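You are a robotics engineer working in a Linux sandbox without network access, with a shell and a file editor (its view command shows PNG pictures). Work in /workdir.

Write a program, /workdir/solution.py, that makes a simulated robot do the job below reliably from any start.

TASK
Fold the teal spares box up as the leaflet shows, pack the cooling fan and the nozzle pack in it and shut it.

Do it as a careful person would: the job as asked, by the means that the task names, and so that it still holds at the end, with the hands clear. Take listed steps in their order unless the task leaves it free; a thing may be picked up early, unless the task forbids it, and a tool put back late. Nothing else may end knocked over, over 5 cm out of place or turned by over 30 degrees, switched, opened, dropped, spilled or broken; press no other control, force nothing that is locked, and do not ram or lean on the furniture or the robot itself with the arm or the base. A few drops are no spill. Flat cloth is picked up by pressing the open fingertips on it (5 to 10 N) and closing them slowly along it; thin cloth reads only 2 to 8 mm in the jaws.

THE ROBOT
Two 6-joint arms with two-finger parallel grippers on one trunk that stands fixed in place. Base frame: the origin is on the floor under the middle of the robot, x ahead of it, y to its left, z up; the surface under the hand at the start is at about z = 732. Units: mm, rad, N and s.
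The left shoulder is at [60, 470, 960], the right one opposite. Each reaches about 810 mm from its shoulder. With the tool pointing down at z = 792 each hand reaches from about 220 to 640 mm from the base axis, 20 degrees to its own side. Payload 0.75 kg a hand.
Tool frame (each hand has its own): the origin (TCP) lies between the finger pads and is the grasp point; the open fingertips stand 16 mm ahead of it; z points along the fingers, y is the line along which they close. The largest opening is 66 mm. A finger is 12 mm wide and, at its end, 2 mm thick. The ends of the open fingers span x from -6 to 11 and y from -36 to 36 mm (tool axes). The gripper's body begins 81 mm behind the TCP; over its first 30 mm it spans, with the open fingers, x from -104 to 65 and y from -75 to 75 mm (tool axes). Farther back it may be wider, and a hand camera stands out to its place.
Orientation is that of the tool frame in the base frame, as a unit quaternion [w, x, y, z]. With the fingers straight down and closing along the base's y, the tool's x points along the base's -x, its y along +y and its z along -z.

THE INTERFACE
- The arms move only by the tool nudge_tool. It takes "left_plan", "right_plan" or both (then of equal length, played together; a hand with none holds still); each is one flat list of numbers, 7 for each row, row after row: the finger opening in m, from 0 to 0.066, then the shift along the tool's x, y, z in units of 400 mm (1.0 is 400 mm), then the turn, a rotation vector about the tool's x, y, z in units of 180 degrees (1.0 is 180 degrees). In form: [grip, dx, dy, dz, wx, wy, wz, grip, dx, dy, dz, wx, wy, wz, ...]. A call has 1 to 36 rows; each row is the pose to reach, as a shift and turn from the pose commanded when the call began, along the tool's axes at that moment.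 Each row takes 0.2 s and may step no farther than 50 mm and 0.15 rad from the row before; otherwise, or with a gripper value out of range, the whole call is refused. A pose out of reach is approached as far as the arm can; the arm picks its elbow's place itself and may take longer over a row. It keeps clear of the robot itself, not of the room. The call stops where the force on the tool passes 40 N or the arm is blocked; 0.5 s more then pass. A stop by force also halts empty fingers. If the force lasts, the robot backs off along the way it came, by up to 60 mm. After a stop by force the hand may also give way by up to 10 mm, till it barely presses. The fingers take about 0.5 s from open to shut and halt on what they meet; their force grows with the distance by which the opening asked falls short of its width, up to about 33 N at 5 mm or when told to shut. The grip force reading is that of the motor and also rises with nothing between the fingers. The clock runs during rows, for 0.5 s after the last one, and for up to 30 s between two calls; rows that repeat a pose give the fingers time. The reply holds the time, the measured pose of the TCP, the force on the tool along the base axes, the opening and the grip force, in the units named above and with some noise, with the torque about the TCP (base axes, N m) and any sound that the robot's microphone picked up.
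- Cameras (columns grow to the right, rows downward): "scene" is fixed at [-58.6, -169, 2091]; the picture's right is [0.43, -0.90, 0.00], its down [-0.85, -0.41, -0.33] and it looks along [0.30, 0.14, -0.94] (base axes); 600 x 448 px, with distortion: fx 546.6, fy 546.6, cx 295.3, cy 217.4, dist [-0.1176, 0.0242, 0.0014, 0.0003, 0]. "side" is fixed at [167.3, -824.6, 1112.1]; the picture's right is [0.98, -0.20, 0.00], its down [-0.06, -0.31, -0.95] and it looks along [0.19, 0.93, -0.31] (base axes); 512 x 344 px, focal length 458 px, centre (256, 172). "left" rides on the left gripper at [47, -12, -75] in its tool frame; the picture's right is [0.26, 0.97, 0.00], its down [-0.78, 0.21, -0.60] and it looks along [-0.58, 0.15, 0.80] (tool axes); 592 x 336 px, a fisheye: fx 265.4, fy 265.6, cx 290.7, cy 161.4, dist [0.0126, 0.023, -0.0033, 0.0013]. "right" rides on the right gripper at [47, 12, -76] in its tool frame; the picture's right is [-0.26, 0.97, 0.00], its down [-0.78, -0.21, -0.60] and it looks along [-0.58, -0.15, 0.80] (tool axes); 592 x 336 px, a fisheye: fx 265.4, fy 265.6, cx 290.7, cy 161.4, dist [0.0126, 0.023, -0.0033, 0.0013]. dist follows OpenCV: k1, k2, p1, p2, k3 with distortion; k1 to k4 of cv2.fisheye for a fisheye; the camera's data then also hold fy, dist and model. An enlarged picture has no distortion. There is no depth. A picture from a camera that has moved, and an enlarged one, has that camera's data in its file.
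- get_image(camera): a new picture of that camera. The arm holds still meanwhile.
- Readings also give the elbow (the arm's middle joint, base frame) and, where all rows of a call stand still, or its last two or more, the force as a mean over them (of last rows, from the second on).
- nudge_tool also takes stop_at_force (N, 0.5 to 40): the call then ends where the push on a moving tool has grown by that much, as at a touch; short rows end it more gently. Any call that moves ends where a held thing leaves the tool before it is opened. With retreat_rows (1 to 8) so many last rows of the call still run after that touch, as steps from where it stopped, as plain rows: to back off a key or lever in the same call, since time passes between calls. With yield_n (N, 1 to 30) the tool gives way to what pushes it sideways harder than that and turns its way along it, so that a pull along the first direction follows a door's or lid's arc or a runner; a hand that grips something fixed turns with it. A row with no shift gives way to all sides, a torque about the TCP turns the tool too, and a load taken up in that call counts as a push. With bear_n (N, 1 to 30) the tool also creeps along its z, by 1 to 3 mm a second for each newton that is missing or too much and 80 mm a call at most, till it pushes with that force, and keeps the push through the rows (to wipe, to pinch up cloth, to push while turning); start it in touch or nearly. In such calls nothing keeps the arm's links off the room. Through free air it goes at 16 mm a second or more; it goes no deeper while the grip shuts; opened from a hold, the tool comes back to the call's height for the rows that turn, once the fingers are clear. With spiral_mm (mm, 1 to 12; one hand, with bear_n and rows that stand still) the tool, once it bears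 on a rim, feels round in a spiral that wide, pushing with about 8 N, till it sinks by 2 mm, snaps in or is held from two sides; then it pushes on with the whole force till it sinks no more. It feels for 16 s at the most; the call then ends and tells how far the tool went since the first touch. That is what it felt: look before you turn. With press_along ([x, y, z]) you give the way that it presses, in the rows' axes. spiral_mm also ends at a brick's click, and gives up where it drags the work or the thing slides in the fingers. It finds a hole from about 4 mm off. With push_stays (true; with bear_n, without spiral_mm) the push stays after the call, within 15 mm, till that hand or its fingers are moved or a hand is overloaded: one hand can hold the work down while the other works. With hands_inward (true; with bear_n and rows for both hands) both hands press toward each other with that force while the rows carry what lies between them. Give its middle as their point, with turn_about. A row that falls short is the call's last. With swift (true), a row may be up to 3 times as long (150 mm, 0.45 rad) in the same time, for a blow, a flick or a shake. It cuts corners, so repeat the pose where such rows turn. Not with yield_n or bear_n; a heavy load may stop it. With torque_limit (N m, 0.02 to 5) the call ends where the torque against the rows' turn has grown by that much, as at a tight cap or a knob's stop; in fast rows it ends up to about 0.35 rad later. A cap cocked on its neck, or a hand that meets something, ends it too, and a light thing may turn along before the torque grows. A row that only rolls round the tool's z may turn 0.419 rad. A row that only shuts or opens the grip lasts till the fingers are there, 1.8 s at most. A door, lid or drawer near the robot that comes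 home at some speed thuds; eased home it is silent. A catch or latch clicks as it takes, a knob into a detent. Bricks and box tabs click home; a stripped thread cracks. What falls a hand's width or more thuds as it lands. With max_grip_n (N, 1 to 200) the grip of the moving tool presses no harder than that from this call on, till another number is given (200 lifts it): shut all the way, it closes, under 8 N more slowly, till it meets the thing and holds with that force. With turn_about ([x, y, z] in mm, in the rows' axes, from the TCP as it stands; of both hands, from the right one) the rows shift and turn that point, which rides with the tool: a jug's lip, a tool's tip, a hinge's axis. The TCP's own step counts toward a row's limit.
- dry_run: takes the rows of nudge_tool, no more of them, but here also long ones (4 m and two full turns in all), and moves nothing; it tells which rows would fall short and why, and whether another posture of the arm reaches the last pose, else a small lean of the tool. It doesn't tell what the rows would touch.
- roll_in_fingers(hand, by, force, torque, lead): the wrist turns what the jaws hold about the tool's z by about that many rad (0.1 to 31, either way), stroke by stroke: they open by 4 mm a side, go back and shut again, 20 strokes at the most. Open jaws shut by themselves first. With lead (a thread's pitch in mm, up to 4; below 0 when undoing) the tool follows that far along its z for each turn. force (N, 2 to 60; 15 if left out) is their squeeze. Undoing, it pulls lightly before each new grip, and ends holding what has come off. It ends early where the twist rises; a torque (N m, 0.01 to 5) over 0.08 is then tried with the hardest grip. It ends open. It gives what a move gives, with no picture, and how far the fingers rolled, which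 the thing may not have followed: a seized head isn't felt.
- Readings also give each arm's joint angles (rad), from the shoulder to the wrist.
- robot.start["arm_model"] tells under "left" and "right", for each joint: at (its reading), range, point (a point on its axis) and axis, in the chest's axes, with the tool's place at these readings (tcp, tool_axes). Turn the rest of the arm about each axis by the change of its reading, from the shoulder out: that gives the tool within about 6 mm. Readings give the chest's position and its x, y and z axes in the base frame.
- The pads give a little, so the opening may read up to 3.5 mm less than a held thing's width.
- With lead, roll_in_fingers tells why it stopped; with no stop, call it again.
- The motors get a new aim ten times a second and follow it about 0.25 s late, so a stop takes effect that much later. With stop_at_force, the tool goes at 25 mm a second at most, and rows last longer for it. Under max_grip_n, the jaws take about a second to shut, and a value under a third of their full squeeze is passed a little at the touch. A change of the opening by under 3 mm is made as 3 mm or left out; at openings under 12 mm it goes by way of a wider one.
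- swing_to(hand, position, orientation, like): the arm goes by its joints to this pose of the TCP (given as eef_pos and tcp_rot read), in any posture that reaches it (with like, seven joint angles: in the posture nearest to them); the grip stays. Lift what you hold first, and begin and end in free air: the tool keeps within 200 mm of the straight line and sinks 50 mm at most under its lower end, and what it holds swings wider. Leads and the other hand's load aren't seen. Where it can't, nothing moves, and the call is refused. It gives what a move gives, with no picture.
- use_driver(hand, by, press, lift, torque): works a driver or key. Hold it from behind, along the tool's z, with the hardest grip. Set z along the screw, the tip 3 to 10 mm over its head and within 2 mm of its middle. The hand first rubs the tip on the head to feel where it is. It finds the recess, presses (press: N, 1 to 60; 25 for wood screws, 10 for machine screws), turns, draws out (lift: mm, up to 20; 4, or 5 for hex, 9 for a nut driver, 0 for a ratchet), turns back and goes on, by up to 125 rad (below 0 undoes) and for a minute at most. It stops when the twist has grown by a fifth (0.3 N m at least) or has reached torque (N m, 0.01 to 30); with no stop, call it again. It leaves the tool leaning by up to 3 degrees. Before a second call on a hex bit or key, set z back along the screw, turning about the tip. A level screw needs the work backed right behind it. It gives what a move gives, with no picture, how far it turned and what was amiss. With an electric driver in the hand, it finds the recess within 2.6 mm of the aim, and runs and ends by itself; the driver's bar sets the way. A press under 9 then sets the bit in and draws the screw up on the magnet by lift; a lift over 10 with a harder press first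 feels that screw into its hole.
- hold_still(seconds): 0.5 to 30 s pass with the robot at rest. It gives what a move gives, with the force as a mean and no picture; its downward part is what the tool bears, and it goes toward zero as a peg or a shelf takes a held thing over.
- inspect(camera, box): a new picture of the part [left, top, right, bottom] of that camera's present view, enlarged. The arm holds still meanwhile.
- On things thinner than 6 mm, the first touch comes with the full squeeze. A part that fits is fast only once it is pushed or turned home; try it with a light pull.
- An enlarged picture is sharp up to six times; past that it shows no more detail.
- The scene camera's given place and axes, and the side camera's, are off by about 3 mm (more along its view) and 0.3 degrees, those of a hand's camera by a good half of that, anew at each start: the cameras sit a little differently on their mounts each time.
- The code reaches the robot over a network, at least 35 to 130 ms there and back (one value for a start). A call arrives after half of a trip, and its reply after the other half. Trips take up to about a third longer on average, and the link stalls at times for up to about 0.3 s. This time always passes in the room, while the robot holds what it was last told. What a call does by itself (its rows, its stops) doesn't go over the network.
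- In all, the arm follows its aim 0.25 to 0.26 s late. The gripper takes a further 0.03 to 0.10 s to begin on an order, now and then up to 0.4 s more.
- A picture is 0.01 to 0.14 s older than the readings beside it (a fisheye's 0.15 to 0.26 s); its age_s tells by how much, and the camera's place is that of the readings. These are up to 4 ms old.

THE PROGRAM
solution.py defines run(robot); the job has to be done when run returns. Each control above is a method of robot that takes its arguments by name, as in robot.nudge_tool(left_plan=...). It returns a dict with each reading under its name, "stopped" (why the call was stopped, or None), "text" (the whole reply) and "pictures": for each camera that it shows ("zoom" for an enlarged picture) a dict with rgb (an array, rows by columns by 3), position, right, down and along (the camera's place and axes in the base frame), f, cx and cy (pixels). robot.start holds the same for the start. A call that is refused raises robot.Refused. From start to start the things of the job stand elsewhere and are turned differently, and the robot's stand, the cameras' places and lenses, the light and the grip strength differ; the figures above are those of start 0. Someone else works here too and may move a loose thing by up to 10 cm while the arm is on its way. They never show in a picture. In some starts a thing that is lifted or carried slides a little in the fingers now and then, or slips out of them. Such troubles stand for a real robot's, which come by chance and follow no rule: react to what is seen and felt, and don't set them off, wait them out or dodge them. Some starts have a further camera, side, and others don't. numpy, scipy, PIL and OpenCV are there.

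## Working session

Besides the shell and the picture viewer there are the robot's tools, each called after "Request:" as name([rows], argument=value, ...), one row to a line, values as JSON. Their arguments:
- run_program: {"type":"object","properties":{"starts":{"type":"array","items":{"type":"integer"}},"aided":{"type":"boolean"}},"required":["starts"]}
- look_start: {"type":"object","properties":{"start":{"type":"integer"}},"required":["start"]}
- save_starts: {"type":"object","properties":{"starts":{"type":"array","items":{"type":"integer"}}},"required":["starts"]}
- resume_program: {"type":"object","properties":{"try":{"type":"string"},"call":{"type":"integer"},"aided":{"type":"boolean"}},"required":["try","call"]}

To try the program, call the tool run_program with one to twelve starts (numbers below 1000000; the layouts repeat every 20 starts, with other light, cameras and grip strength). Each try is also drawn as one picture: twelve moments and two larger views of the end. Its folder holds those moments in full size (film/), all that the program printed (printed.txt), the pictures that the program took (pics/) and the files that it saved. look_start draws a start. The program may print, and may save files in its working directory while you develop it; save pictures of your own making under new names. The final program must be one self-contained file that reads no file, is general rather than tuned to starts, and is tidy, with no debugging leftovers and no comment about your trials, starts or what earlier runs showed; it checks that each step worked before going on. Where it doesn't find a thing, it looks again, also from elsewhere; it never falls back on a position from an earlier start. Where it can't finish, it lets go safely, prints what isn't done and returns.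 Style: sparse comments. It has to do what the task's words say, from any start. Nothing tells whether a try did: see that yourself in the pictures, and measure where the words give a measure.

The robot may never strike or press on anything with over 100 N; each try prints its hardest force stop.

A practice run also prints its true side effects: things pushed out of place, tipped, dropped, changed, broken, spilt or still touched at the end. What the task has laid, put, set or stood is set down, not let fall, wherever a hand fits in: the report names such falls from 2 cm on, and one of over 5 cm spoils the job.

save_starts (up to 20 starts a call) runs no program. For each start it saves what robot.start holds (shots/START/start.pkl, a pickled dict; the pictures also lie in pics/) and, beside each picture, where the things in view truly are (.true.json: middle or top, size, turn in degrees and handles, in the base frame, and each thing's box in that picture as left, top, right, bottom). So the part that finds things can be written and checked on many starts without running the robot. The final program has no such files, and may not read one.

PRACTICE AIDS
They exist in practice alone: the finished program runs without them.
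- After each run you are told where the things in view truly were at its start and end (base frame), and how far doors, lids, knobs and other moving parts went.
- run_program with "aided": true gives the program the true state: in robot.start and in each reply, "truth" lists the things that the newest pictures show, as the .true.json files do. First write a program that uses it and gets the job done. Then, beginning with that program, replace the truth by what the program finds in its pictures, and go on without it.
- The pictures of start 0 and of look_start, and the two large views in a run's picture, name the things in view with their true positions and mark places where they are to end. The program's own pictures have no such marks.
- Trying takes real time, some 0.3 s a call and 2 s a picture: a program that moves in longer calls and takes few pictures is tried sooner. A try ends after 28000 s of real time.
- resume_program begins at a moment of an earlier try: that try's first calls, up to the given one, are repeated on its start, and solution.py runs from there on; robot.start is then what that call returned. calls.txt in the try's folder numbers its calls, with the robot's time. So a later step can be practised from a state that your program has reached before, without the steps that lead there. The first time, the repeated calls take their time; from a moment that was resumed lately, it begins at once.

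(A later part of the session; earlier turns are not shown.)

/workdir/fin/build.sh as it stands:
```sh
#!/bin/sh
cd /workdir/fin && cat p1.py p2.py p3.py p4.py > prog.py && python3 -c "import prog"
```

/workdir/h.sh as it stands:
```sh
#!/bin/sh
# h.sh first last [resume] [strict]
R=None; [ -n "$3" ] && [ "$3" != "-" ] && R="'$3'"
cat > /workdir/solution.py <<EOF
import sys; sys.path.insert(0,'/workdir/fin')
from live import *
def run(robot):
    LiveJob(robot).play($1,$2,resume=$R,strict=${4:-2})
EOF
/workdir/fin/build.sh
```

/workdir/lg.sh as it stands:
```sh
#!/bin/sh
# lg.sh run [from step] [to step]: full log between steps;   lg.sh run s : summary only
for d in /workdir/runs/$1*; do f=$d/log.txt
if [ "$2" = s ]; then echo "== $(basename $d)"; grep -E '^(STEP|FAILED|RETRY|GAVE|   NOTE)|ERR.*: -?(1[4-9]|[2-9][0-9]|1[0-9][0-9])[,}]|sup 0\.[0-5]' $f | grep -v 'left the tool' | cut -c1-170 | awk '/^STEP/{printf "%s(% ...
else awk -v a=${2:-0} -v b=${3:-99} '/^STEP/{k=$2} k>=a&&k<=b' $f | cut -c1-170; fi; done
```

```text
truly, parts that move: teal spares box right front ear turns from 90 (shut) to 0 (open) degrees: -0 at the start, -16.4 to 159.6 on the way, 89.6 at the end; teal spares box front wall turns from 90 (shut) to 0 (open) degrees: -0 at the start, -0.2 to 91.2 on the way, 89.5 at the end; teal spares box wall top turns from 90 (shut) to 0 (open) degrees: -0 at the start, -0 to 89.3 on the way, 87.1 at the end; teal spares box inner wall turns from 90 (shut) to 0 (open) degrees: -0 at the start, -0 to 110.5 on the way, 92.1 at the end; teal spares box right side turns from 90 (shut) to 0 (open) degrees: -0 at the start, -0 to 142.2 on the way, 89.3 at the end; teal spares box lid turns from 90 (shut) to 0 (open) degrees: -0 at the start, -0.8 to 92.1 on the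 way, 92.1 at the end; teal spares box back wall turns from 90 (shut) to 0 (open) degrees: -0 at the start, -1.2 to 90.7 on the way, 88 at the end; teal spares box right lid wing turns from 90 (shut) to 0 (open) degrees: 0 at the start, -0.1 to 159 on the way, 92.9 at the end
The box is folded, packed and shut.

start 233: the program ran to its end; ended at 1002 s after 475 calls; force stops 0; side effects: none; picture: runs/083_start233/film.png
truly, at the start (base frame, mm): teal spares box middle [449.0, 37.0, 733.0], turned 164.0 degrees; cooling fan middle [482.0, 395.0, 742.0], turned 17.0 degrees; teal spares box inside top [449.0, 36.0, 735.0], turned 164.0 degrees; nozzle pack middle [574.0, -229.0, 741.0], turned -13.0 degrees; teal spares box right front ear middle [368.0, 162.0, 733.0], turned to -0.0 degrees (shut 90.0, open 0.0); stepper driver middle [545.0, -565.0, 752.0], turned 0.0 degrees; teal spares box inner wall middle [493.0, 189.0, 733.0], turned to -0.0 degrees (shut 90.0, open 0.0); teal spares box wall top middle [485.0, 160.0, 733.0], turned to -0.0 degrees (shut 90.0, open 0.0); teal spares box front wall middle [476.0, 132.0, 733.0], turned to -0.0 degrees (shut 90.0, open 0.0); stepper driver middle [490.0, -455.0, 752.0], turned -90.0 degrees; relay middle [597.0, -540.0, 755.0], turned 0.0 degrees; processor module middle [545.0, -475.0, 750.0], turned -90.0 degrees; teal spares box right side middle [340.0, 69.0, 733.0], turned to -0.0 degrees (shut 90.0, open 0.0); teal spares box left front ear middle [585.0, 100.0, 733.0], turned to -0.0 degrees (shut 90.0, open 0.0); memory card middle [597.0, -470.0, 750.0], turned -90.0 degrees; teal spares box right back ear middle [313.0, -25.0, 733.0], turned to 0.0 degrees (shut 90.0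, open 0.0)
truly, at the end (base frame, mm): teal spares box middle [413.0, 10.0, 733.0], turned -172.0 degrees; cooling fan middle [433.0, 21.0, 745.0], turned 91.0 degrees; teal spares box inside top [413.0, 8.0, 735.0], turned -172.0 degrees; nozzle pack middle [374.0, -11.0, 744.0], turned 0.0 degrees; teal spares box right front ear middle [346.0, 69.0, 760.0], turned to 89.6 degrees (shut 90.0, open 0.0); teal spares box right back ear middle [365.0, -65.0, 760.0], turned to 91.1 degrees (shut 90.0, open 0.0); teal spares box right lid wing middle [333.0, -6.0, 766.0], turned to 92.7 degrees (shut 90.0, open 0.0); teal spares box right side middle [327.0, -2.0, 760.0], turned to 89.3 degrees (shut 90.0, open 0.0); teal spares box wall top middle [403.0, 78.0, 787.0], turned to 86.3 degrees (shut 90.0, open 0.0); teal spares box front wall middle [402.0, 81.0, 760.0], turned to 89.5 degrees (shut 90.0, open 0.0); teal spares box inner wall middle [403.0, 74.0, 761.0], turned to 93.0 degrees (shut 90.0, open 0.0); teal spares box lid flap middle [404.0, 70.0, 764.0], turned to 87.4 degrees (shut 90.0, open 0.0); teal spares box back wall middle [423.0, -62.0, 760.0], turned to 87.8 degrees (shut 90.0, open 0.0); teal spares box lid middle [414.0, 3.0, 786.0], turned to 92.4 degrees (shut 90.0, open 0.0)
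truly, parts that move: teal spares box right front ear turns from 90 (shut) to 0 (open) degrees: -0 at the start, -10.4 to 161 on the way, 89.6 at the end; teal spares box inner wall turns from 90 (shut) to 0 (open) degrees: -0 at the start, -0 to 116.1 on the way, 93 at the end; teal spares box wall top turns from 90 (shut) to 0 (open) degrees: -0 at the start, -0 to 88.6 on the way, 86.3 at the end; teal spares box front wall turns from 90 (shut) to 0 (open) degrees: -0 at the start, -0.1 to 91.3 on the way, 89.5 at the end; teal spares box right side turns from 90 (shut) to 0 (open) degrees: -0 at the start, -0 to 139.7 on the way, 89.3 at the end; teal spares box left front ear turns from 90 (shut) to 0 (open) degrees: -0 at the start, -7.2 to 163.2 on the way, 89.6 at the end; teal spares box right back ear turns from 90 (shut) to 0 (open) degrees: 0 at the start, -10.4 to 161.7 on the way, 91.1 at the end; teal spares box right lid wing turns from 90 (shut) to 0 (open) degrees: 0 at the start, -0.3 to 158.3 on the way, 92.7 at the end
Could not fold the near wing: the near wing is at 66 degrees.
Could not fold the near wing: the near wing is at 81 degrees.
Could not fold the near wing: the near wing is at 84 degrees.
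Could not pack the cooling fan: the cooling fan is not in the grip.
The box is folded, packed and shut.

start 234: the program ran to its end; ended at 901 s after 438 calls; force stops 0; side effects: none; picture: runs/083_start234/film.png
truly, at the start (base frame, mm): teal spares box middle [457.0, 20.0, 733.0], turned -176.0 degrees; cooling fan middle [682.0, 379.0, 742.0], turned 87.0 degrees; teal spares box inside top [457.0, 18.0, 735.0], turned -176.0 degrees; nozzle pack middle [530.0, -344.0, 741.0], turned -165.0 degrees; teal spares box inner wall middle [445.0, 177.0, 733.0], turned to -0.0 degrees (shut 90.0, open 0.0); teal spares box wall top middle [448.0, 148.0, 733.0], turned to -0.0 degrees (shut 90.0, open 0.0); teal spares box right front ear middle [337.0, 108.0, 733.0], turned to -0.0 degrees (shut 90.0, open 0.0); teal spares box front wall middle [450.0, 118.0, 733.0], turned to -0.0 degrees (shut 90.0, open 0.0); teal spares box right side middle [344.0, 11.0, 733.0], turned to -0.0 degrees (shut 90.0, open 0.0); teal spares box left front ear middle [563.0, 126.0, 733.0], turned to -0.0 degrees (shut 90.0, open 0.0); teal spares box right back ear middle [352.0, -86.0, 733.0], turned to 0.0 degrees (shut 90.0, open 0.0); teal spares box right lid wing middle [371.0, -182.0, 733.0], turned to 0.0 degrees (shut 90.0, open 0.0); teal spares box left side middle [570.0, 28.0, 733.0], turned to -0.0 degrees (shut 90.0, open 0.0); teal spares box back wall middle [465.0, -78.0, 733.0], turned to -0.0 degrees (shut 90.0, open 0.0); teal spares box lid middle [472.0, -171.0, 733.0], turned to -0.0 degrees (shut 90.0, open 0.0); teal spares box lid flap middle [479.0, -259.0, 733.0], turned to 0.0 degrees (shut 90.0, open 0.0)
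truly, at the end (base frame, mm): teal spares box middle [408.0, 9.0, 733.0], turned -174.0 degrees; cooling fan middle [442.0, 19.0, 745.0], turned 91.0 degrees; teal spares box inside top [408.0, 7.0, 735.0], turned -174.0 degrees; nozzle pack middle [369.0, -11.0, 744.0], turned -180.0 degrees; teal spares box right front ear middle [344.0, 71.0, 760.0], turned to 89.6 degrees (shut 90.0, open 0.0); teal spares box right back ear middle [357.0, -64.0, 760.0], turned to 92.1 degrees (shut 90.0, open 0.0); teal spares box right side middle [321.0, 0.0, 760.0], turned to 89.4 degrees (shut 90.0, open 0.0); teal spares box right lid wing middle [326.0, -3.0, 766.0], turned to 88.0 degrees (shut 90.0, open 0.0); teal spares box wall top middle [401.0, 77.0, 787.0], turned to 88.4 degrees (shut 90.0, open 0.0); teal spares box front wall middle [401.0, 80.0, 760.0], turned to 89.5 degrees (shut 90.0, open 0.0); teal spares box inner wall middle [401.0, 73.0, 761.0], turned to 90.9 degrees (shut 90.0, open 0.0); teal spares box lid flap middle [402.0, 69.0, 764.0], turned to 87.4 degrees (shut 90.0, open 0.0); teal spares box back wall middle [415.0, -63.0, 760.0], turned to 87.9 degrees (shut 90.0, open 0.0); teal spares box lid middle [409.0, 2.0, 786.0], turned to 92.4 degrees (shut 90.0, open 0.0)
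truly, parts that move: teal spares box inner wall turns from 90 (shut) to 0 (open) degrees: -0 at the start, -0 to 109.9 on the way, 90.9 at the end; teal spares box wall top turns from 90 (shut) to 0 (open) degrees: -0 at the start, -0 to 92.2 on the way, 88.4 at the end; teal spares box right front ear turns from 90 (shut) to 0 (open) degrees: -0 at the start, -13.3 to 162.4 on the way, 89.6 at the end; teal spares box front wall turns from 90 (shut) to 0 (open) degrees: -0 at the start, -0.1 to 90.8 on the way, 89.5 at the end; teal spares box right side turns from 90 (shut) to 0 (open) degrees: -0 at the start, -0 to 141.1 on the way, 89.4 at the end; teal spares box left front ear turns from 90 (shut) to 0 (open) degrees: -0 at the start, -9.2 to 161.3 on the way, 89.6 at the end; teal spares box right back ear turns from 90 (shut) to 0 (open) degrees: 0 at the start, -13.2 to 161.9 on the way, 92.1 at the end; teal spares box right lid wing turns from 90 (shut) to 0 (open) degrees: 0 at the start, -0.3 to 150.6 on the way, 88 at the end
The box is folded, packed and shut.

start 235: the program ran to its end; ended at 863 s after 410 calls; force stops 0; side effects: none; picture: runs/083_start235/film.png
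truly, at the start (base frame, mm): teal spares box middle [452.0, 66.0, 733.0], turned -5.0 degrees; cooling fan middle [293.0, 403.0, 742.0], turned -152.0 degrees; teal spares box inside top [452.0, 68.0, 735.0], turned -5.0 degrees; nozzle pack middle [324.0, -278.0, 741.0], turned -180.0 degrees; teal spares box left front ear middle [330.0, -20.0, 733.0], turned to -0.0 degrees (shut 90.0, open 0.0); teal spares box inner wall middle [437.0, -90.0, 733.0], turned to -0.0 degrees (shut 90.0, open 0.0); teal spares box wall top middle [440.0, -61.0, 733.0], turned to -0.0 degrees (shut 90.0, open 0.0); teal spares box front wall middle [443.0, -31.0, 733.0], turned to -0.0 degrees (shut 90.0, open 0.0); teal spares box left side middle [339.0, 77.0, 733.0], turned to -0.0 degrees (shut 90.0, open 0.0); teal spares box left back ear middle [348.0, 174.0, 733.0], turned to 0.0 degrees (shut 90.0, open 0.0); teal spares box left lid wing middle [368.0, 269.0, 733.0], turned to 0.0 degrees (shut 90.0, open 0.0); teal spares box back wall middle [461.0, 164.0, 733.0], turned to -0.0 degrees (shut 90.0, open 0.0); teal spares box lid middle [469.0, 257.0, 733.0], turned to 0.0 degrees (shut 90.0, open 0.0); teal spares box right front ear middle [555.0, -41.0, 733.0], turned to -0.0 degrees (shut 90.0, open 0.0); teal spares box lid flap middle [477.0, 345.0, 733.0], turned to 0.0 degrees (shut 90.0, open 0.0); teal spares box right side middle [564.0, 56.0, 733.0], turned to -0.0 degrees (shut 90.0, open 0.0)
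truly, at the end (base frame, mm): teal spares box middle [408.0, -5.0, 733.0], turned -5.0 degrees; cooling fan middle [373.0, 14.0, 745.0], turned 1.0 degrees; teal spares box inside top [408.0, -3.0, 735.0], turned -5.0 degrees; nozzle pack middle [427.0, -13.0, 744.0], turned 0.0 degrees; teal spares box left front ear middle [345.0, -68.0, 760.0], turned to 89.6 degrees (shut 90.0, open 0.0); teal spares box left back ear middle [357.0, 67.0, 760.0], turned to 92.2 degrees (shut 90.0, open 0.0); teal spares box left lid wing middle [327.0, 6.0, 766.0], turned to 91.7 degrees (shut 90.0, open 0.0); teal spares box left side middle [322.0, 3.0, 760.0], turned to 89.3 degrees (shut 90.0, open 0.0); teal spares box wall top middle [402.0, -73.0, 787.0], turned to 85.9 degrees (shut 90.0, open 0.0); teal spares box front wall middle [402.0, -77.0, 760.0], turned to 89.5 degrees (shut 90.0, open 0.0); teal spares box inner wall middle [402.0, -70.0, 761.0], turned to 93.4 degrees (shut 90.0, open 0.0); teal spares box lid flap middle [403.0, -65.0, 764.0], turned to 87.7 degrees (shut 90.0, open 0.0); teal spares box back wall middle [415.0, 67.0, 760.0], turned to 87.9 degrees (shut 90.0, open 0.0); teal spares box lid middle [409.0, 2.0, 786.0], turned to 92.1 degrees (shut 90.0, open 0.0); stepper driver middle [390.0, -455.0, 752.0], turned -90.0 degrees
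truly, parts that move: teal spares box left front ear turns from 90 (shut) to 0 (open) degrees: -0 at the start, -11 to 163 on the way, 89.6 at the end; teal spares box inner wall turns from 90 (shut) to 0 (open) degrees: -0 at the start, -0 to 116.2 on the way, 93.4 at the end; teal spares box wall top turns from 90 (shut) to 0 (open) degrees: -0 at the start, -0 to 88.8 on the way, 85.9 at the end; teal spares box front wall turns from 90 (shut) to 0 (open) degrees: -0 at the start, -0.1 to 91.2 on the way, 89.5 at the end; teal spares box left side turns from 90 (shut) to 0 (open) degrees: -0 at the start, -0 to 140 on the way, 89.3 at the end; teal spares box left back ear turns from 90 (shut) to 0 (open) degrees: 0 at the start, -11 to 160.5 on the way, 92.2 at the end; teal spares box left lid wing turns from 90 (shut) to 0 (open) degrees: 0 at the start, -0.3 to 154.9 on the way, 91.7 at the end; teal spares box back wall turns from 90 (shut) to 0 (open) degrees: -0 at the start, -1.1 to 90.8 on the way, 87.9 at the end
The box is folded, packed and shut.

start 236: the program ran to its end; ended at 807 s after 395 calls; force stops 0; side effects: none; picture: runs/083_start236/film.png
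truly, at the start (base frame, mm): teal spares box middle [455.0, 51.0, 733.0], turned -16.0 degrees; cooling fan middle [373.0, 399.0, 742.0], turned 90.0 degrees; teal spares box inside top [455.0, 53.0, 735.0], turned -16.0 degrees; nozzle pack middle [404.0, -306.0, 741.0], turned -56.0 degrees; teal spares box inner wall middle [410.0, -100.0, 733.0], turned to -0.0 degrees (shut 90.0, open 0.0); teal spares box wall top middle [418.0, -72.0, 733.0], turned to -0.0 degrees (shut 90.0, open 0.0); teal spares box left back ear middle [374.0, 176.0, 733.0], turned to 0.0 degrees (shut 90.0, open 0.0); teal spares box left lid wing middle [411.0, 266.0, 733.0], turned to 0.0 degrees (shut 90.0, open 0.0); teal spares box front wall middle [427.0, -43.0, 733.0], turned to -0.0 degrees (shut 90.0, open 0.0); teal spares box left front ear middle [319.0, -11.0, 733.0], turned to -0.0 degrees (shut 90.0, open 0.0); teal spares box left side middle [346.0, 83.0, 733.0], turned to -0.0 degrees (shut 90.0, open 0.0); teal spares box right front ear middle [536.0, -74.0, 733.0], turned to -0.0 degrees (shut 90.0, open 0.0); teal spares box back wall middle [482.0, 145.0, 733.0], turned to -0.0 degrees (shut 90.0, open 0.0); teal spares box lid middle [508.0, 235.0, 733.0], turned to 0.0 degrees (shut 90.0, open 0.0); teal spares box lid flap middle [533.0, 319.0, 733.0], turned to 0.0 degrees (shut 90.0, open 0.0); teal spares box right side middle [563.0, 19.0, 733.0], turned to -0.0 degrees (shut 90.0, open 0.0)
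truly, at the end (base frame, mm): teal spares box middle [409.0, -10.0, 733.0], turned -4.0 degrees; cooling fan middle [373.0, 10.0, 745.0], turned 90.0 degrees; teal spares box inside top [409.0, -8.0, 735.0], turned -4.0 degrees; nozzle pack middle [428.0, -19.0, 744.0], turned 1.0 degrees; teal spares box left front ear middle [347.0, -74.0, 760.0], turned to 89.6 degrees (shut 90.0, open 0.0); teal spares box left back ear middle [355.0, 62.0, 760.0], turned to 90.8 degrees (shut 90.0, open 0.0); teal spares box left side middle [322.0, -4.0, 760.0], turned to 89.4 degrees (shut 90.0, open 0.0); teal spares box left lid wing middle [328.0, -1.0, 766.0], turned to 93.4 degrees (shut 90.0, open 0.0); teal spares box wall top middle [404.0, -78.0, 787.0], turned to 85.2 degrees (shut 90.0, open 0.0); teal spares box front wall middle [404.0, -81.0, 760.0], turned to 89.5 degrees (shut 90.0, open 0.0); teal spares box inner wall middle [405.0, -74.0, 761.0], turned to 94.0 degrees (shut 90.0, open 0.0); teal spares box lid flap middle [405.0, -70.0, 764.0], turned to 87.4 degrees (shut 90.0, open 0.0); teal spares box back wall middle [413.0, 63.0, 760.0], turned to 87.7 degrees (shut 90.0, open 0.0); teal spares box lid middle [409.0, -3.0, 786.0], turned to 92.4 degrees (shut 90.0, open 0.0)
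truly, parts that move: teal spares box inner wall turns from 90 (shut) to 0 (open) degrees: -0 at the start, -0 to 114.9 on the way, 94 at the end; teal spares box wall top turns from 90 (shut) to 0 (open) degrees: -0 at the start, -0 to 86.8 on the way, 85.2 at the end; teal spares box left back ear turns from 90 (shut) to 0 (open) degrees: 0 at the start, -15.8 to 161.6 on the way, 90.8 at the end; teal spares box left lid wing turns from 90 (shut) to 0 (open) degrees: 0 at the start, -0.4 to 157.7 on the way, 93.4 at the end; teal spares box front wall turns from 90 (shut) to 0 (open) degrees: -0 at the start, -0.1 to 91.3 on the way, 89.5 at the end; teal spares box left front ear turns from 90 (shut) to 0 (open) degrees: -0 at the start, -15.9 to 163.7 on the way, 89.6 at the end; teal spares box left side turns from 90 (shut) to 0 (open) degrees: -0 at the start, -0 to 142 on the way, 89.4 at the end; teal spares box right front ear turns from 90 (shut) to 0 (open) degrees: -0 at the start, -9.7 to 163.6 on the way, 89.6 at the end
The box is folded, packed and shut.

start 237: the program ran to its end; ended at 881 s after 427 calls; force stops 0; side effects: none; picture: runs/083_start237/film.png
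truly, at the start (base frame, mm): teal spares box middle [466.0, 129.0, 733.0], turned 167.0 degrees; cooling fan middle [653.0, 336.0, 742.0], turned -109.0 degrees; teal spares box inside top [466.0, 127.0, 735.0], turned 167.0 degrees; nozzle pack middle [478.0, -232.0, 741.0], turned -21.0 degrees; teal spares box right lid wing middle [323.0, -38.0, 733.0], turned to 0.0 degrees (shut 90.0, open 0.0); teal spares box lid middle [423.0, -58.0, 733.0], turned to -0.0 degrees (shut 90.0, open 0.0); teal spares box lid flap middle [403.0, -144.0, 733.0], turned to 0.0 degrees (shut 90.0, open 0.0); teal spares box right back ear middle [334.0, 59.0, 733.0], turned to 0.0 degrees (shut 90.0, open 0.0); teal spares box back wall middle [444.0, 33.0, 733.0], turned to -0.0 degrees (shut 90.0, open 0.0); teal spares box left lid wing middle [522.0, -84.0, 733.0], turned to 0.0 degrees (shut 90.0, open 0.0); teal spares box inner wall middle [501.0, 282.0, 733.0], turned to -0.0 degrees (shut 90.0, open 0.0); teal spares box wall top middle [495.0, 254.0, 733.0], turned to -0.0 degrees (shut 90.0, open 0.0); teal spares box right front ear middle [378.0, 249.0, 733.0], turned to -0.0 degrees (shut 90.0, open 0.0); teal spares box front wall middle [488.0, 225.0, 733.0], turned to -0.0 degrees (shut 90.0, open 0.0); teal spares box left back ear middle [554.0, 8.0, 733.0], turned to 0.0 degrees (shut 90.0, open 0.0); teal spares box right side middle [356.0, 154.0, 733.0], turned to -0.0 degrees (shut 90.0, open 0.0)
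truly, at the end (base frame, mm): teal spares box middle [401.0, 14.0, 733.0], turned -177.0 degrees; cooling fan middle [421.0, 23.0, 745.0], turned -90.0 degrees; teal spares box inside top [401.0, 12.0, 735.0], turned -177.0 degrees; nozzle pack middle [363.0, -3.0, 744.0], turned 0.0 degrees; teal spares box right front ear middle [340.0, 79.0, 760.0], turned to 89.6 degrees (shut 90.0, open 0.0); teal spares box right back ear middle [347.0, -56.0, 760.0], turned to 91.8 degrees (shut 90.0, open 0.0); teal spares box right side middle [314.0, 9.0, 760.0], turned to 89.3 degrees (shut 90.0, open 0.0); teal spares box right lid wing middle [319.0, 6.0, 766.0], turned to 89.3 degrees (shut 90.0, open 0.0); teal spares box wall top middle [397.0, 82.0, 787.0], turned to 86.5 degrees (shut 90.0, open 0.0); teal spares box front wall middle [397.0, 85.0, 760.0], turned to 89.5 degrees (shut 90.0, open 0.0); teal spares box inner wall middle [398.0, 78.0, 761.0], turned to 92.8 degrees (shut 90.0, open 0.0); teal spares box lid flap middle [398.0, 74.0, 764.0], turned to 87.4 degrees (shut 90.0, open 0.0); teal spares box back wall middle [404.0, -59.0, 760.0], turned to 87.9 degrees (shut 90.0, open 0.0); teal spares box lid middle [401.0, 7.0, 786.0], turned to 92.4 degrees (shut 90.0, open 0.0)
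truly, parts that move: teal spares box right lid wing turns from 90 (shut) to 0 (open) degrees: 0 at the start, 0 to 157.4 on the way, 89.3 at the end; teal spares box lid turns from 90 (shut) to 0 (open) degrees: -0 at the start, -1.1 to 92.4 on the way, 92.4 at the end; teal spares box lid flap turns from 90 (shut) to 0 (open) degrees: 0 at the start, -10.3 to 121.6 on the way, 87.4 at the end; teal spares box right back ear turns from 90 (shut) to 0 (open) degrees: 0 at the start, -14 to 160.8 on the way, 91.8 at the end; teal spares box back wall turns from 90 (shut) to 0 (open) degrees: -0 at the start, -1.3 to 90.7 on the way, 87.9 at the end; teal spares box left lid wing turns from 90 (shut) to 0 (open) degrees: 0 at the start, 0 to 159.1 on the way, 94.2 at the end; teal spares box inner wall turns from 90 (shut) to 0 (open) degrees: -0 at the start, -0 to 116.8 on the way, 92.8 at the end; teal spares box wall top turns from 90 (shut) to 0 (open) degrees: -0 at the start, -0 to 88.7 on the way, 86.5 at the end
The box is folded, packed and shut.

start 238: the program ran to its end; ended at 881 s after 412 calls; force stops 0; side effects: none; picture: runs/083_start238/film.png
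truly, at the start (base frame, mm): teal spares box middle [465.0, -22.0, 733.0], turned 16.0 degrees; cooling fan middle [538.0, 307.0, 742.0], turned 100.0 degrees; teal spares box inside top [465.0, -20.0, 735.0], turned 16.0 degrees; nozzle pack middle [477.0, -308.0, 741.0], turned -29.0 degrees; teal spares box left lid wing middle [314.0, 138.0, 733.0], turned to 0.0 degrees (shut 90.0, open 0.0); teal spares box left back ear middle [330.0, 41.0, 733.0], turned to 0.0 degrees (shut 90.0, open 0.0); teal spares box lid middle [413.0, 162.0, 733.0], turned to 0.0 degrees (shut 90.0, open 0.0); teal spares box back wall middle [439.0, 73.0, 733.0], turned to -0.0 degrees (shut 90.0, open 0.0); teal spares box lid flap middle [390.0, 247.0, 733.0], turned to 0.0 degrees (shut 90.0, open 0.0); teal spares box left side middle [356.0, -52.0, 733.0], turned to -0.0 degrees (shut 90.0, open 0.0); teal spares box right lid wing middle [511.0, 193.0, 733.0], turned to 0.0 degrees (shut 90.0, open 0.0); teal spares box left front ear middle [383.0, -146.0, 733.0], turned to -0.0 degrees (shut 90.0, open 0.0); teal spares box right back ear middle [548.0, 103.0, 733.0], turned to 0.0 degrees (shut 90.0, open 0.0); teal spares box right side middle [574.0, 9.0, 733.0], turned to -0.0 degrees (shut 90.0, open 0.0); teal spares box front wall middle [492.0, -116.0, 733.0], turned to -0.0 degrees (shut 90.0, open 0.0); teal spares box wall top middle [500.0, -145.0, 733.0], turned to -0.0 degrees (shut 90.0, open 0.0)
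truly, at the end (base frame, mm): teal spares box middle [408.0, -8.0, 733.0], turned -5.0 degrees; cooling fan middle [371.0, 11.0, 745.0], turned 89.0 degrees; teal spares box inside top [408.0, -7.0, 735.0], turned -5.0 degrees; nozzle pack middle [430.0, -18.0, 744.0], turned -1.0 degrees; teal spares box left front ear middle [345.0, -72.0, 760.0], turned to 89.6 degrees (shut 90.0, open 0.0); teal spares box left back ear middle [356.0, 64.0, 760.0], turned to 90.2 degrees (shut 90.0, open 0.0); teal spares box left side middle [321.0, -1.0, 760.0], turned to 89.3 degrees (shut 90.0, open 0.0); teal spares box left lid wing middle [327.0, 2.0, 766.0], turned to 90.4 degrees (shut 90.0, open 0.0); teal spares box wall top middle [402.0, -77.0, 787.0], turned to 87.8 degrees (shut 90.0, open 0.0); teal spares box front wall middle [402.0, -80.0, 760.0], turned to 89.5 degrees (shut 90.0, open 0.0); teal spares box inner wall middle [403.0, -73.0, 761.0], turned to 91.4 degrees (shut 90.0, open 0.0); teal spares box lid flap middle [403.0, -68.0, 764.0], turned to 87.3 degrees (shut 90.0, open 0.0); teal spares box back wall middle [414.0, 64.0, 760.0], turned to 87.7 degrees (shut 90.0, open 0.0); teal spares box lid middle [409.0, -1.0, 786.0], turned to 92.5 degrees (shut 90.0, open 0.0)
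truly, parts that move: teal spares box left lid wing turns from 90 (shut) to 0 (open) degrees: 0 at the start, 0 to 154.1 on the way, 90.4 at the end; teal spares box left back ear turns from 90 (shut) to 0 (open) degrees: 0 at the start, -12 to 164.4 on the way, 90.2 at the end; teal spares box lid turns from 90 (shut) to 0 (open) degrees: 0 at the start, -1.5 to 92.5 on the way, 92.5 at the end; teal spares box back wall turns from 90 (shut) to 0 (open) degrees: -0 at the start, -1.2 to 90.7 on the way, 87.7 at the end; teal spares box lid flap turns from 90 (shut) to 0 (open) degrees: 0 at the start, -10.6 to 121.7 on the way, 87.3 at the end; teal spares box left side turns from 90 (shut) to 0 (open) degrees: -0 at the start, -0 to 140.5 on the way, 89.3 at the end; teal spares box right lid wing turns from 90 (shut) to 0 (open) degrees: 0 at the start, 0 to 159.1 on the way, 93.4 at the end; teal spares box left front ear turns from 90 (shut) to 0 (open) degrees: -0 at the start, -12.1 to 160.4 on the way, 89.6 at the end
The box is folded, packed and shut.

start 239: the program ran to its end; ended at 856 s after 396 calls; force stops 0; side effects: none; picture: runs/083_start239/film.png
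truly, at the start (base frame, mm): teal spares box middle [471.0, 144.0, 733.0], turned 169.0 degrees; cooling fan middle [389.0, 441.0, 742.0], turned 62.0 degrees; teal spares box inside top [471.0, 143.0, 735.0], turned 169.0 degrees; nozzle pack middle [630.0, -159.0, 741.0], turned -145.0 degrees; stepper driver middle [440.0, -515.0, 752.0], turned -90.0 degrees; teal spares box inner wall middle [502.0, 299.0, 733.0], turned to -0.0 degrees (shut 90.0, open 0.0); stepper driver middle [495.0, -515.0, 752.0], turned 0.0 degrees; teal spares box wall top middle [496.0, 270.0, 733.0], turned to -0.0 degrees (shut 90.0, open 0.0); stepper driver middle [440.0, -460.0, 752.0], turned 0.0 degrees; teal spares box front wall middle [490.0, 241.0, 733.0], turned to -0.0 degrees (shut 90.0, open 0.0); teal spares box right front ear middle [379.0, 262.0, 733.0], turned to -0.0 degrees (shut 90.0, open 0.0); relay middle [547.0, -490.0, 755.0], turned 0.0 degrees; stepper driver middle [440.0, -405.0, 752.0], turned -90.0 degrees; processor module middle [495.0, -425.0, 750.0], turned -90.0 degrees; teal spares box left front ear middle [601.0, 218.0, 733.0], turned to -0.0 degrees (shut 90.0, open 0.0); memory card middle [548.0, -420.0, 750.0], turned -90.0 degrees
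truly, at the end (base frame, mm): teal spares box middle [407.0, 11.0, 733.0], turned -175.0 degrees; cooling fan middle [430.0, 21.0, 745.0], turned 92.0 degrees; teal spares box inside top [407.0, 9.0, 735.0], turned -175.0 degrees; nozzle pack middle [370.0, -9.0, 744.0], turned -178.0 degrees; teal spares box right front ear middle [343.0, 73.0, 760.0], turned to 89.6 degrees (shut 90.0, open 0.0); teal spares box right back ear middle [356.0, -63.0, 760.0], turned to 90.0 degrees (shut 90.0, open 0.0); teal spares box right lid wing middle [326.0, -1.0, 766.0], turned to 93.0 degrees (shut 90.0, open 0.0); teal spares box right side middle [320.0, 2.0, 760.0], turned to 89.3 degrees (shut 90.0, open 0.0); teal spares box wall top middle [400.0, 79.0, 787.0], turned to 86.8 degrees (shut 90.0, open 0.0); teal spares box front wall middle [400.0, 82.0, 760.0], turned to 89.5 degrees (shut 90.0, open 0.0); teal spares box inner wall middle [401.0, 75.0, 761.0], turned to 92.4 degrees (shut 90.0, open 0.0); teal spares box lid flap middle [401.0, 71.0, 764.0], turned to 87.2 degrees (shut 90.0, open 0.0); teal spares box back wall middle [414.0, -62.0, 760.0], turned to 87.7 degrees (shut 90.0, open 0.0); teal spares box lid middle [407.0, 4.0, 786.0], turned to 92.6 degrees (shut 90.0, open 0.0)
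truly, parts that move: teal spares box inner wall turns from 90 (shut) to 0 (open) degrees: -0 at the start, -0 to 111.9 on the way, 92.4 at the end; teal spares box wall top turns from 90 (shut) to 0 (open) degrees: -0 at the start, -0 to 89.1 on the way, 86.8 at the end; teal spares box front wall turns from 90 (shut) to 0 (open) degrees: -0 at the start, -0.1 to 91.2 on the way, 89.5 at the end; teal spares box right front ear turns from 90 (shut) to 0 (open) degrees: -0 at the start, -10.9 to 163.2 on the way, 89.6 at the end; teal spares box left front ear turns from 90 (shut) to 0 (open) degrees: -0 at the start, -7.5 to 160.9 on the way, 89.6 at the end; teal spares box right side turns from 90 (shut) to 0 (open) degrees: -0 at the start, -0 to 139.9 on the way, 89.3 at the end; teal spares box right back ear turns from 90 (shut) to 0 (open) degrees: 0 at the start, -10.9 to 159.9 on the way, 90 at the end; teal spares box right lid wing turns from 90 (shut) to 0 (open) degrees: 0 at the start, -0.1 to 157.3 on the way, 93 at the end
The box is folded, packed and shut.
```

```bash
cd /workdir; cp solution.py tmp/solution_083.py; ./h.sh 0 14 - 5; for r in 064 072; do for d in runs/${r}_*; do echo -n "$(basename $d): "; awk '/^STEP/{k=$2} k>=12&&k<=13' $d/log.txt | grep -v LOOK | grep -oE '(nw|fw)=[0-9-]+' | tr '\n' ' '; echo; done; done | cut -c1-200
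```

```text
064_start200: nw=101 nw=56 nw=134 nw=158 nw=94 fw=102 fw=57 fw=136 fw=158 fw=94 
064_start201: nw=100 nw=56 nw=128 nw=153 nw=90 fw=101 fw=57 fw=139 fw=159 fw=94 
064_start202: nw=101 nw=56 nw=135 nw=156 nw=91 fw=101 fw=56 fw=135 fw=158 fw=94 
064_start203: nw=100 nw=56 nw=127 nw=150 nw=90 fw=102 fw=57 fw=135 fw=158 fw=92 
064_start204: nw=101 nw=57 nw=145 nw=159 nw=94 fw=101 fw=56 fw=135 fw=158 fw=94 
064_start205: nw=102 nw=57 nw=131 nw=152 nw=88 fw=101 fw=56 fw=135 fw=159 fw=94 
064_start206: nw=101 nw=57 nw=135 nw=158 nw=92 fw=100 fw=56 fw=140 fw=156 fw=91 
064_start207: nw=101 nw=57 nw=134 nw=157 nw=93 fw=101 fw=56 fw=135 fw=158 fw=94 
064_start208: nw=101 nw=56 nw=130 nw=152 nw=90 fw=101 fw=57 fw=134 fw=158 fw=93 
064_start209: nw=101 nw=57 nw=127 nw=144 nw=84 nw=135 nw=158 nw=93 fw=101 fw=56 fw=134 fw=157 fw=91 
072_start210: nw=102 nw=57 nw=136 nw=161 nw=94 fw=100 fw=56 fw=135 fw=158 fw=94 
072_start211: nw=102 nw=57 nw=146 nw=156 nw=92 fw=100 fw=56 fw=136 fw=159 fw=94 
072_start212: nw=102 nw=57 nw=137 nw=159 nw=92 fw=99 fw=56 fw=133 fw=157 fw=92 
072_start213: nw=100 nw=56 nw=127 nw=152 nw=90 fw=101 fw=57 fw=136 fw=158 fw=94 
072_start214: nw=101 nw=56 nw=135 nw=158 nw=93 fw=101 fw=57 fw=136 fw=157 fw=92 
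072_start215: nw=102 nw=57 nw=136 nw=159 nw=94 fw=100 fw=56 fw=137 fw=158 fw=93 
072_start216: nw=101 nw=57 nw=136 nw=158 nw=94 fw=100 fw=55 fw=136 fw=158 fw=94 
072_start217: nw=101 nw=57 nw=133 nw=154 nw=91 fw=101 fw=57 fw=135 fw=159 fw=94 
072_start218: nw=102 nw=57 nw=136 nw=159 nw=95 fw=100 fw=56 fw=135 fw=157 fw=93 
072_start219: nw=101 nw=56 nw=128 nw=151 nw=89 fw=101 fw=56 fw=135 fw=157 fw=92 
```

Request:
run_program(starts=[233,230], aided=true)

```text
start 233: the program ran to its end; ended at 728 s after 344 calls; force stops 0; side effects: none; picture: runs/084_start233/film.png
truly, at the start (base frame, mm): teal spares box middle [449.0, 37.0, 733.0], turned 164.0 degrees; cooling fan middle [482.0, 395.0, 742.0], turned 17.0 degrees; teal spares box inside top [449.0, 36.0, 735.0], turned 164.0 degrees; nozzle pack middle [574.0, -229.0, 741.0], turned -13.0 degrees; teal spares box right front ear middle [368.0, 162.0, 733.0], turned to -0.0 degrees (shut 90.0, open 0.0); stepper driver middle [545.0, -565.0, 752.0], turned 0.0 degrees; teal spares box inner wall middle [493.0, 189.0, 733.0], turned to -0.0 degrees (shut 90.0, open 0.0); teal spares box wall top middle [485.0, 160.0, 733.0], turned to -0.0 degrees (shut 90.0, open 0.0); teal spares box front wall middle [476.0, 132.0, 733.0], turned to -0.0 degrees (shut 90.0, open 0.0); stepper driver middle [490.0, -455.0, 752.0], turned -90.0 degrees; relay middle [597.0, -540.0, 755.0], turned 0.0 degrees; processor module middle [545.0, -475.0, 750.0], turned -90.0 degrees; teal spares box right side middle [340.0, 69.0, 733.0], turned to -0.0 degrees (shut 90.0, open 0.0); teal spares box left front ear middle [585.0, 100.0, 733.0], turned to -0.0 degrees (shut 90.0, open 0.0);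 memory card middle [597.0, -470.0, 750.0], turned -90.0 degrees; teal spares box right back ear middle [313.0, -25.0, 733.0], turned to 0.0 degrees (shut 90.0, open 0.0)
truly, at the end (base frame, mm): teal spares box middle [410.0, 0.0, 733.0], turned -174.0 degrees; cooling fan middle [482.0, 395.0, 742.0], turned 17.0 degrees; teal spares box inside top [410.0, -1.0, 735.0], turned -174.0 degrees; nozzle pack middle [580.0, -298.0, 741.0], turned 0.0 degrees; teal spares box right lid wing middle [346.0, -174.0, 814.0], turned to 89.4 degrees (shut 90.0, open 0.0); teal spares box right front ear middle [346.0, 63.0, 760.0], turned to 89.6 degrees (shut 90.0, open 0.0); teal spares box lid flap middle [434.0, -231.0, 852.0], turned to 54.3 degrees (shut 90.0, open 0.0); teal spares box right back ear middle [360.0, -71.0, 760.0], turned to 94.7 degrees (shut 90.0, open 0.0); teal spares box right side middle [324.0, -9.0, 760.0], turned to 89.3 degrees (shut 90.0, open 0.0); teal spares box lid middle [428.0, -172.0, 796.0], turned to -0.2 degrees (shut 90.0, open 0.0); teal spares box wall top middle [403.0, 69.0, 787.0], turned to 84.8 degrees (shut 90.0, open 0.0); teal spares box front wall middle [403.0, 72.0, 760.0], turned to 89.5 degrees (shut 90.0, open 0.0); teal spares box inner wall middle [403.0, 65.0, 761.0], turned to 94.4 degrees (shut 90.0, open 0.0); teal spares box back wall middle [420.0, -93.0, 747.0], turned to 31.4 degrees (shut 90.0, open 0.0)
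truly, parts that move: teal spares box right front ear turns from 90 (shut) to 0 (open) degrees: -0 at the start, -10.6 to 161 on the way, 89.6 at the end; teal spares box inner wall turns from 90 (shut) to 0 (open) degrees: -0 at the start, -0 to 114.8 on the way, 94.4 at the end; teal spares box wall top turns from 90 (shut) to 0 (open) degrees: -0 at the start, -0 to 86.6 on the way, 84.8 at the end; teal spares box front wall turns from 90 (shut) to 0 (open) degrees: -0 at the start, -0.1 to 91.2 on the way, 89.5 at the end; teal spares box right side turns from 90 (shut) to 0 (open) degrees: -0 at the start, -0.1 to 139.8 on the way, 89.3 at the end; teal spares box left front ear turns from 90 (shut) to 0 (open) degrees: -0 at the start, -8.6 to 163.5 on the way, 89.6 at the end; teal spares box right back ear turns from 90 (shut) to 0 (open) degrees: 0 at the start, -10.6 to 161.2 on the way, 94.7 at the end; teal spares box right lid wing turns from 90 (shut) to 0 (open) degrees: 0 at the start, -0.3 to 151.6 on the way, 89.4 at the end
Could not fold the near wing: the near wing is at 56 degrees.
done up to 14 real 826

start 230: the program ran to its end; ended at 775 s after 361 calls; force stops 0; side effects: none; picture: runs/084_start230/film.png
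truly, at the start (base frame, mm): teal spares box middle [396.0, 102.0, 733.0], turned -172.0 degrees; cooling fan middle [367.0, 375.0, 742.0], turned -71.0 degrees; teal spares box inside top [396.0, 101.0, 735.0], turned -172.0 degrees; nozzle pack middle [433.0, -303.0, 741.0], turned 179.0 degrees; teal spares box front wall middle [382.0, 200.0, 733.0], turned to -0.0 degrees (shut 90.0, open 0.0); teal spares box wall top middle [378.0, 229.0, 733.0], turned to -0.0 degrees (shut 90.0, open 0.0); teal spares box inner wall middle [374.0, 258.0, 733.0], turned to -0.0 degrees (shut 90.0, open 0.0); teal spares box right front ear middle [270.0, 183.0, 733.0], turned to -0.0 degrees (shut 90.0, open 0.0); teal spares box right lid wing middle [323.0, -105.0, 733.0], turned to 0.0 degrees (shut 90.0, open 0.0); teal spares box lid middle [424.0, -87.0, 733.0], turned to -0.0 degrees (shut 90.0, open 0.0); teal spares box left front ear middle [494.0, 215.0, 733.0], turned to -0.0 degrees (shut 90.0, open 0.0); teal spares box right back ear middle [298.0, -11.0, 733.0], turned to 0.0 degrees (shut 90.0, open 0.0); teal spares box right side middle [284.0, 86.0, 733.0], turned to -0.0 degrees (shut 90.0, open 0.0); teal spares box back wall middle [410.0, 5.0, 733.0], turned to -0.0 degrees (shut 90.0, open 0.0); teal spares box lid flap middle [436.0, -175.0, 733.0], turned to 0.0 degrees (shut 90.0, open 0.0); teal spares box left side middle [508.0, 118.0, 733.0], turned to -0.0 degrees (shut 90.0, open 0.0)
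truly, at the end (base frame, mm): teal spares box middle [408.0, -3.0, 733.0], turned -175.0 degrees; cooling fan middle [367.0, 375.0, 742.0], turned -71.0 degrees; teal spares box inside top [409.0, -5.0, 735.0], turned -175.0 degrees; nozzle pack middle [607.0, -266.0, 741.0], turned 180.0 degrees; teal spares box right lid wing middle [342.0, -175.0, 816.0], turned to 91.9 degrees (shut 90.0, open 0.0); teal spares box lid flap middle [429.0, -232.0, 855.0], turned to 56.3 degrees (shut 90.0, open 0.0); teal spares box right front ear middle [345.0, 60.0, 760.0], turned to 89.6 degrees (shut 90.0, open 0.0); teal spares box right back ear middle [357.0, -74.0, 760.0], turned to 94.8 degrees (shut 90.0, open 0.0); teal spares box right side middle [322.0, -11.0, 760.0], turned to 89.2 degrees (shut 90.0, open 0.0); teal spares box lid middle [424.0, -175.0, 797.0], turned to 0.3 degrees (shut 90.0, open 0.0); teal spares box wall top middle [402.0, 65.0, 787.0], turned to 86.4 degrees (shut 90.0, open 0.0); teal spares box front wall middle [402.0, 68.0, 760.0], turned to 89.5 degrees (shut 90.0, open 0.0); teal spares box inner wall middle [403.0, 61.0, 761.0], turned to 92.8 degrees (shut 90.0, open 0.0); teal spares box back wall middle [417.0, -97.0, 748.0], turned to 32.0 degrees (shut 90.0, open 0.0)
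truly, parts that move: teal spares box front wall turns from 90 (shut) to 0 (open) degrees: -0 at the start, -0.1 to 91.3 on the way, 89.5 at the end; teal spares box wall top turns from 90 (shut) to 0 (open) degrees: -0 at the start, -0 to 88.2 on the way, 86.4 at the end; teal spares box inner wall turns from 90 (shut) to 0 (open) degrees: -0 at the start, -0 to 116.7 on the way, 92.8 at the end; teal spares box right front ear turns from 90 (shut) to 0 (open) degrees: -0 at the start, -13.4 to 162.9 on the way, 89.6 at the end; teal spares box right lid wing turns from 90 (shut) to 0 (open) degrees: 0 at the start, 0 to 155.1 on the way, 91.9 at the end; teal spares box lid turns from 90 (shut) to 0 (open) degrees: -0 at the start, -2.6 to 12.1 on the way, 0.3 at the end; teal spares box left front ear turns from 90 (shut) to 0 (open) degrees: -0 at the start, -8.9 to 162.3 on the way, 89.6 at the end; teal spares box right back ear turns from 90 (shut) to 0 (open) degrees: 0 at the start, -13.4 to 161.3 on the way, 94.8 at the end
Could not fold the far wing: the far wing is at 56 degrees.
done up to 14 real 876
```

```bash
cd /workdir; grep CAL runs/084*/log.txt; ./lg.sh 084 s;  ./lg.sh 084_start233 12 12 | grep -v 'press:9' | cut -c1-140 | head -50
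```

```text
runs/084_start230/log.txt:CAL left [-0.  -0.1 -0.2  0.4  0.5 -0.4] [ 0.2  0.7 -0.5 -0.  -0.1  0. ]
runs/084_start230/log.txt:CAL right [ 0.6  0.4 -0.5 -2.4  0.8  0.5] [ 2.8  3.  -1.3 -0.  -0.1  0. ]
runs/084_start233/log.txt:CAL left [ 0.3 -0.3  0.6 -1.2  0.6  2.2] [-0.9 -0.4 -0.8 -0.1  0.  -0. ]
runs/084_start233/log.txt:CAL right [ 1.3  0.4 -1.1 -2.7  1.5 -1. ] [ 1.2  0.8 -1.9  0.2 -0.  -0. ]
== 084_start230
0(36) 1(39) 2(56) 3(99) 4(130) 5(155) 6(170) 7(185) 8(200) 9(222) 
   NOTE 246 lock_front:1195/press_tabs_home:1151 ['heard: click, click']
10(254) 11(271) 12(287) 13(309) 
RETRY 13 1
14(346) 15(end) 
== 084_start233
0(36) 1(39) 2(56) 3(87) 4(108) 5(133) 6(148) 7(163) 8(178) 9(200) 
   NOTE 230 lock_front:1195/press_tabs_home:1151 ['heard: click, click']
10(238) 11(255) 12(271) 
RETRY 12 1
13(308) 14(329) 15(end) 
STEP 12 fold the near wing call 271 real 634
   276 fold_wing:1277 [410.7  -8.9 184. ]   F e[1,-4,1] f[-5,8,19] w59 B* e[0,2,-1] f[5,-1,0] w56
   277 fold_wing:1279 [410.5  -8.7 184.2]   F e[1,-4,0] f[-4,8,18] w59 B* e[1,-1,2] f[-4,0,-3] w56
   278 fold_wing:1280 [410.4  -8.5 184.2]   F e[1,-5,0] f[-5,8,18] w59 B* e[4,2,-2] f[2,2,2] w56
   279 take_card:935 [410.4  -8.4 184.2]  bw=38 F e[1,-5,0] f[-3,6,18] w59 B* e[3,1,-2] f[5,1,2] w2
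   280 fold_wing:1282 [410.4  -8.1 184.1]  lid=6 nw=99 F e[1,-5,0] f[-3,6,20] w59 B* e[-2,-1,0] f[2,-2,0] w2
   282 fold_wing:1284 [409.9  -8.  184. ]  nw=56 F e[2,-5,0] f[-3,5,19] w59 B* e[0,-1,-1] f[-3,-2,-2] w30
   283 fold_wing:1285 [409.9  -7.8 184. ]  lid=0 F e[3,-6,-1] f[-3,5,19] w59 B* e[1,1,-4] f[2,1,3] w57
   284 fold_wing:1286 [409.8  -7.6 183.9]   F e[3,-6,-1] f[-3,5,19] w59 B* e[1,0,-3] f[3,2,1] w34
   285 fold_wing:1288 [409.9  -7.4 184.1]   F e[2,-6,-1] f[-2,4,19] w59 B* e[2,0,-3] f[6,2,3] w20
   287 fold_wing:1290 [410.2  -6.8 184.4]  bw=40 F e[2,-7,0] f[-2,3,19] w59 B* e[0,1,0] f[-3,0,-3] w58
   288 clear:778 [410.4  -7.3 184.2]   F* e[-1,-1,-3] f[0,0,-2] w60 B e[0,1,0] f[-3,0,-2] w58
   290 clear:778 [410.4  -7.3 184.2]   B* e[1,1,2] f[-4,-1,-3] w58
LOOK 292 carry_out:1545/take_stock:841 [406.8  -5.1 184.2] sup 0.93 moved 2.4 cpu 0.6 {'nw': 56} ERR [-3.6  2.2  0. ] {'wt': 5, 'iw': -4}
RETRY 12 1
   297 fold_wing:1277 [409.9  -6.3 184.2]   F e[0,-3,0] f[-5,7,19] w60 B* e[2,0,-3] f[4,0,1] w58
   298 fold_wing:1285 [409.7  -6.1 184.2]   F e[1,-4,0] f[-3,6,19] w60 B* e[3,0,-4] f[2,1,2] w55
   299 fold_wing:1286 [412.1  -4.  186. ]  flap=-1 nw=125 F e[-2,-5,0] f[-3,5,19] w60 B* e[6,0,-3] f[10,6,5] w34
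   NOTE 300 carry_out:1542/fold_wing:1288 ['stopped in row 4 (right hand): the held thing left the tool; the commanded pose is now the measu
   301 fold_wing:1288 [413.2  -3.2 186.6]  lid=-3 flap=-2 nw=151 F e[-3,-6,0] f[0,-3,18] w60 B* e[5,2,-5] f[9,5,4] w17
   303 fold_wing:1290 [413.6  -3.2 186.9]  flap=0 nw=90 F e[-2,-7,-1] f[0,-3,22] w60 B* e[0,0,0] f[-4,-1,-2] w58
   304 clear:778 [413.4  -4.3 187. ]   F* e[-1,-3,-5] f[-1,0,-3] w60 B e[1,0,0] f[-3,-1,-2] w58
   306 clear:778 [413.4  -4.3 187. ]   B* e[1,0,-1] f[-4,-1,-2] w58
LOOK 308 carry_out:1545/take_stock:841 [410.1  -2.  187. ] sup 0.84 moved 16.4 cpu 0.7 {'nw': 90} ERR [-3.3  2.2 -0. ] {'wt': 5, 'iw': -4}
```

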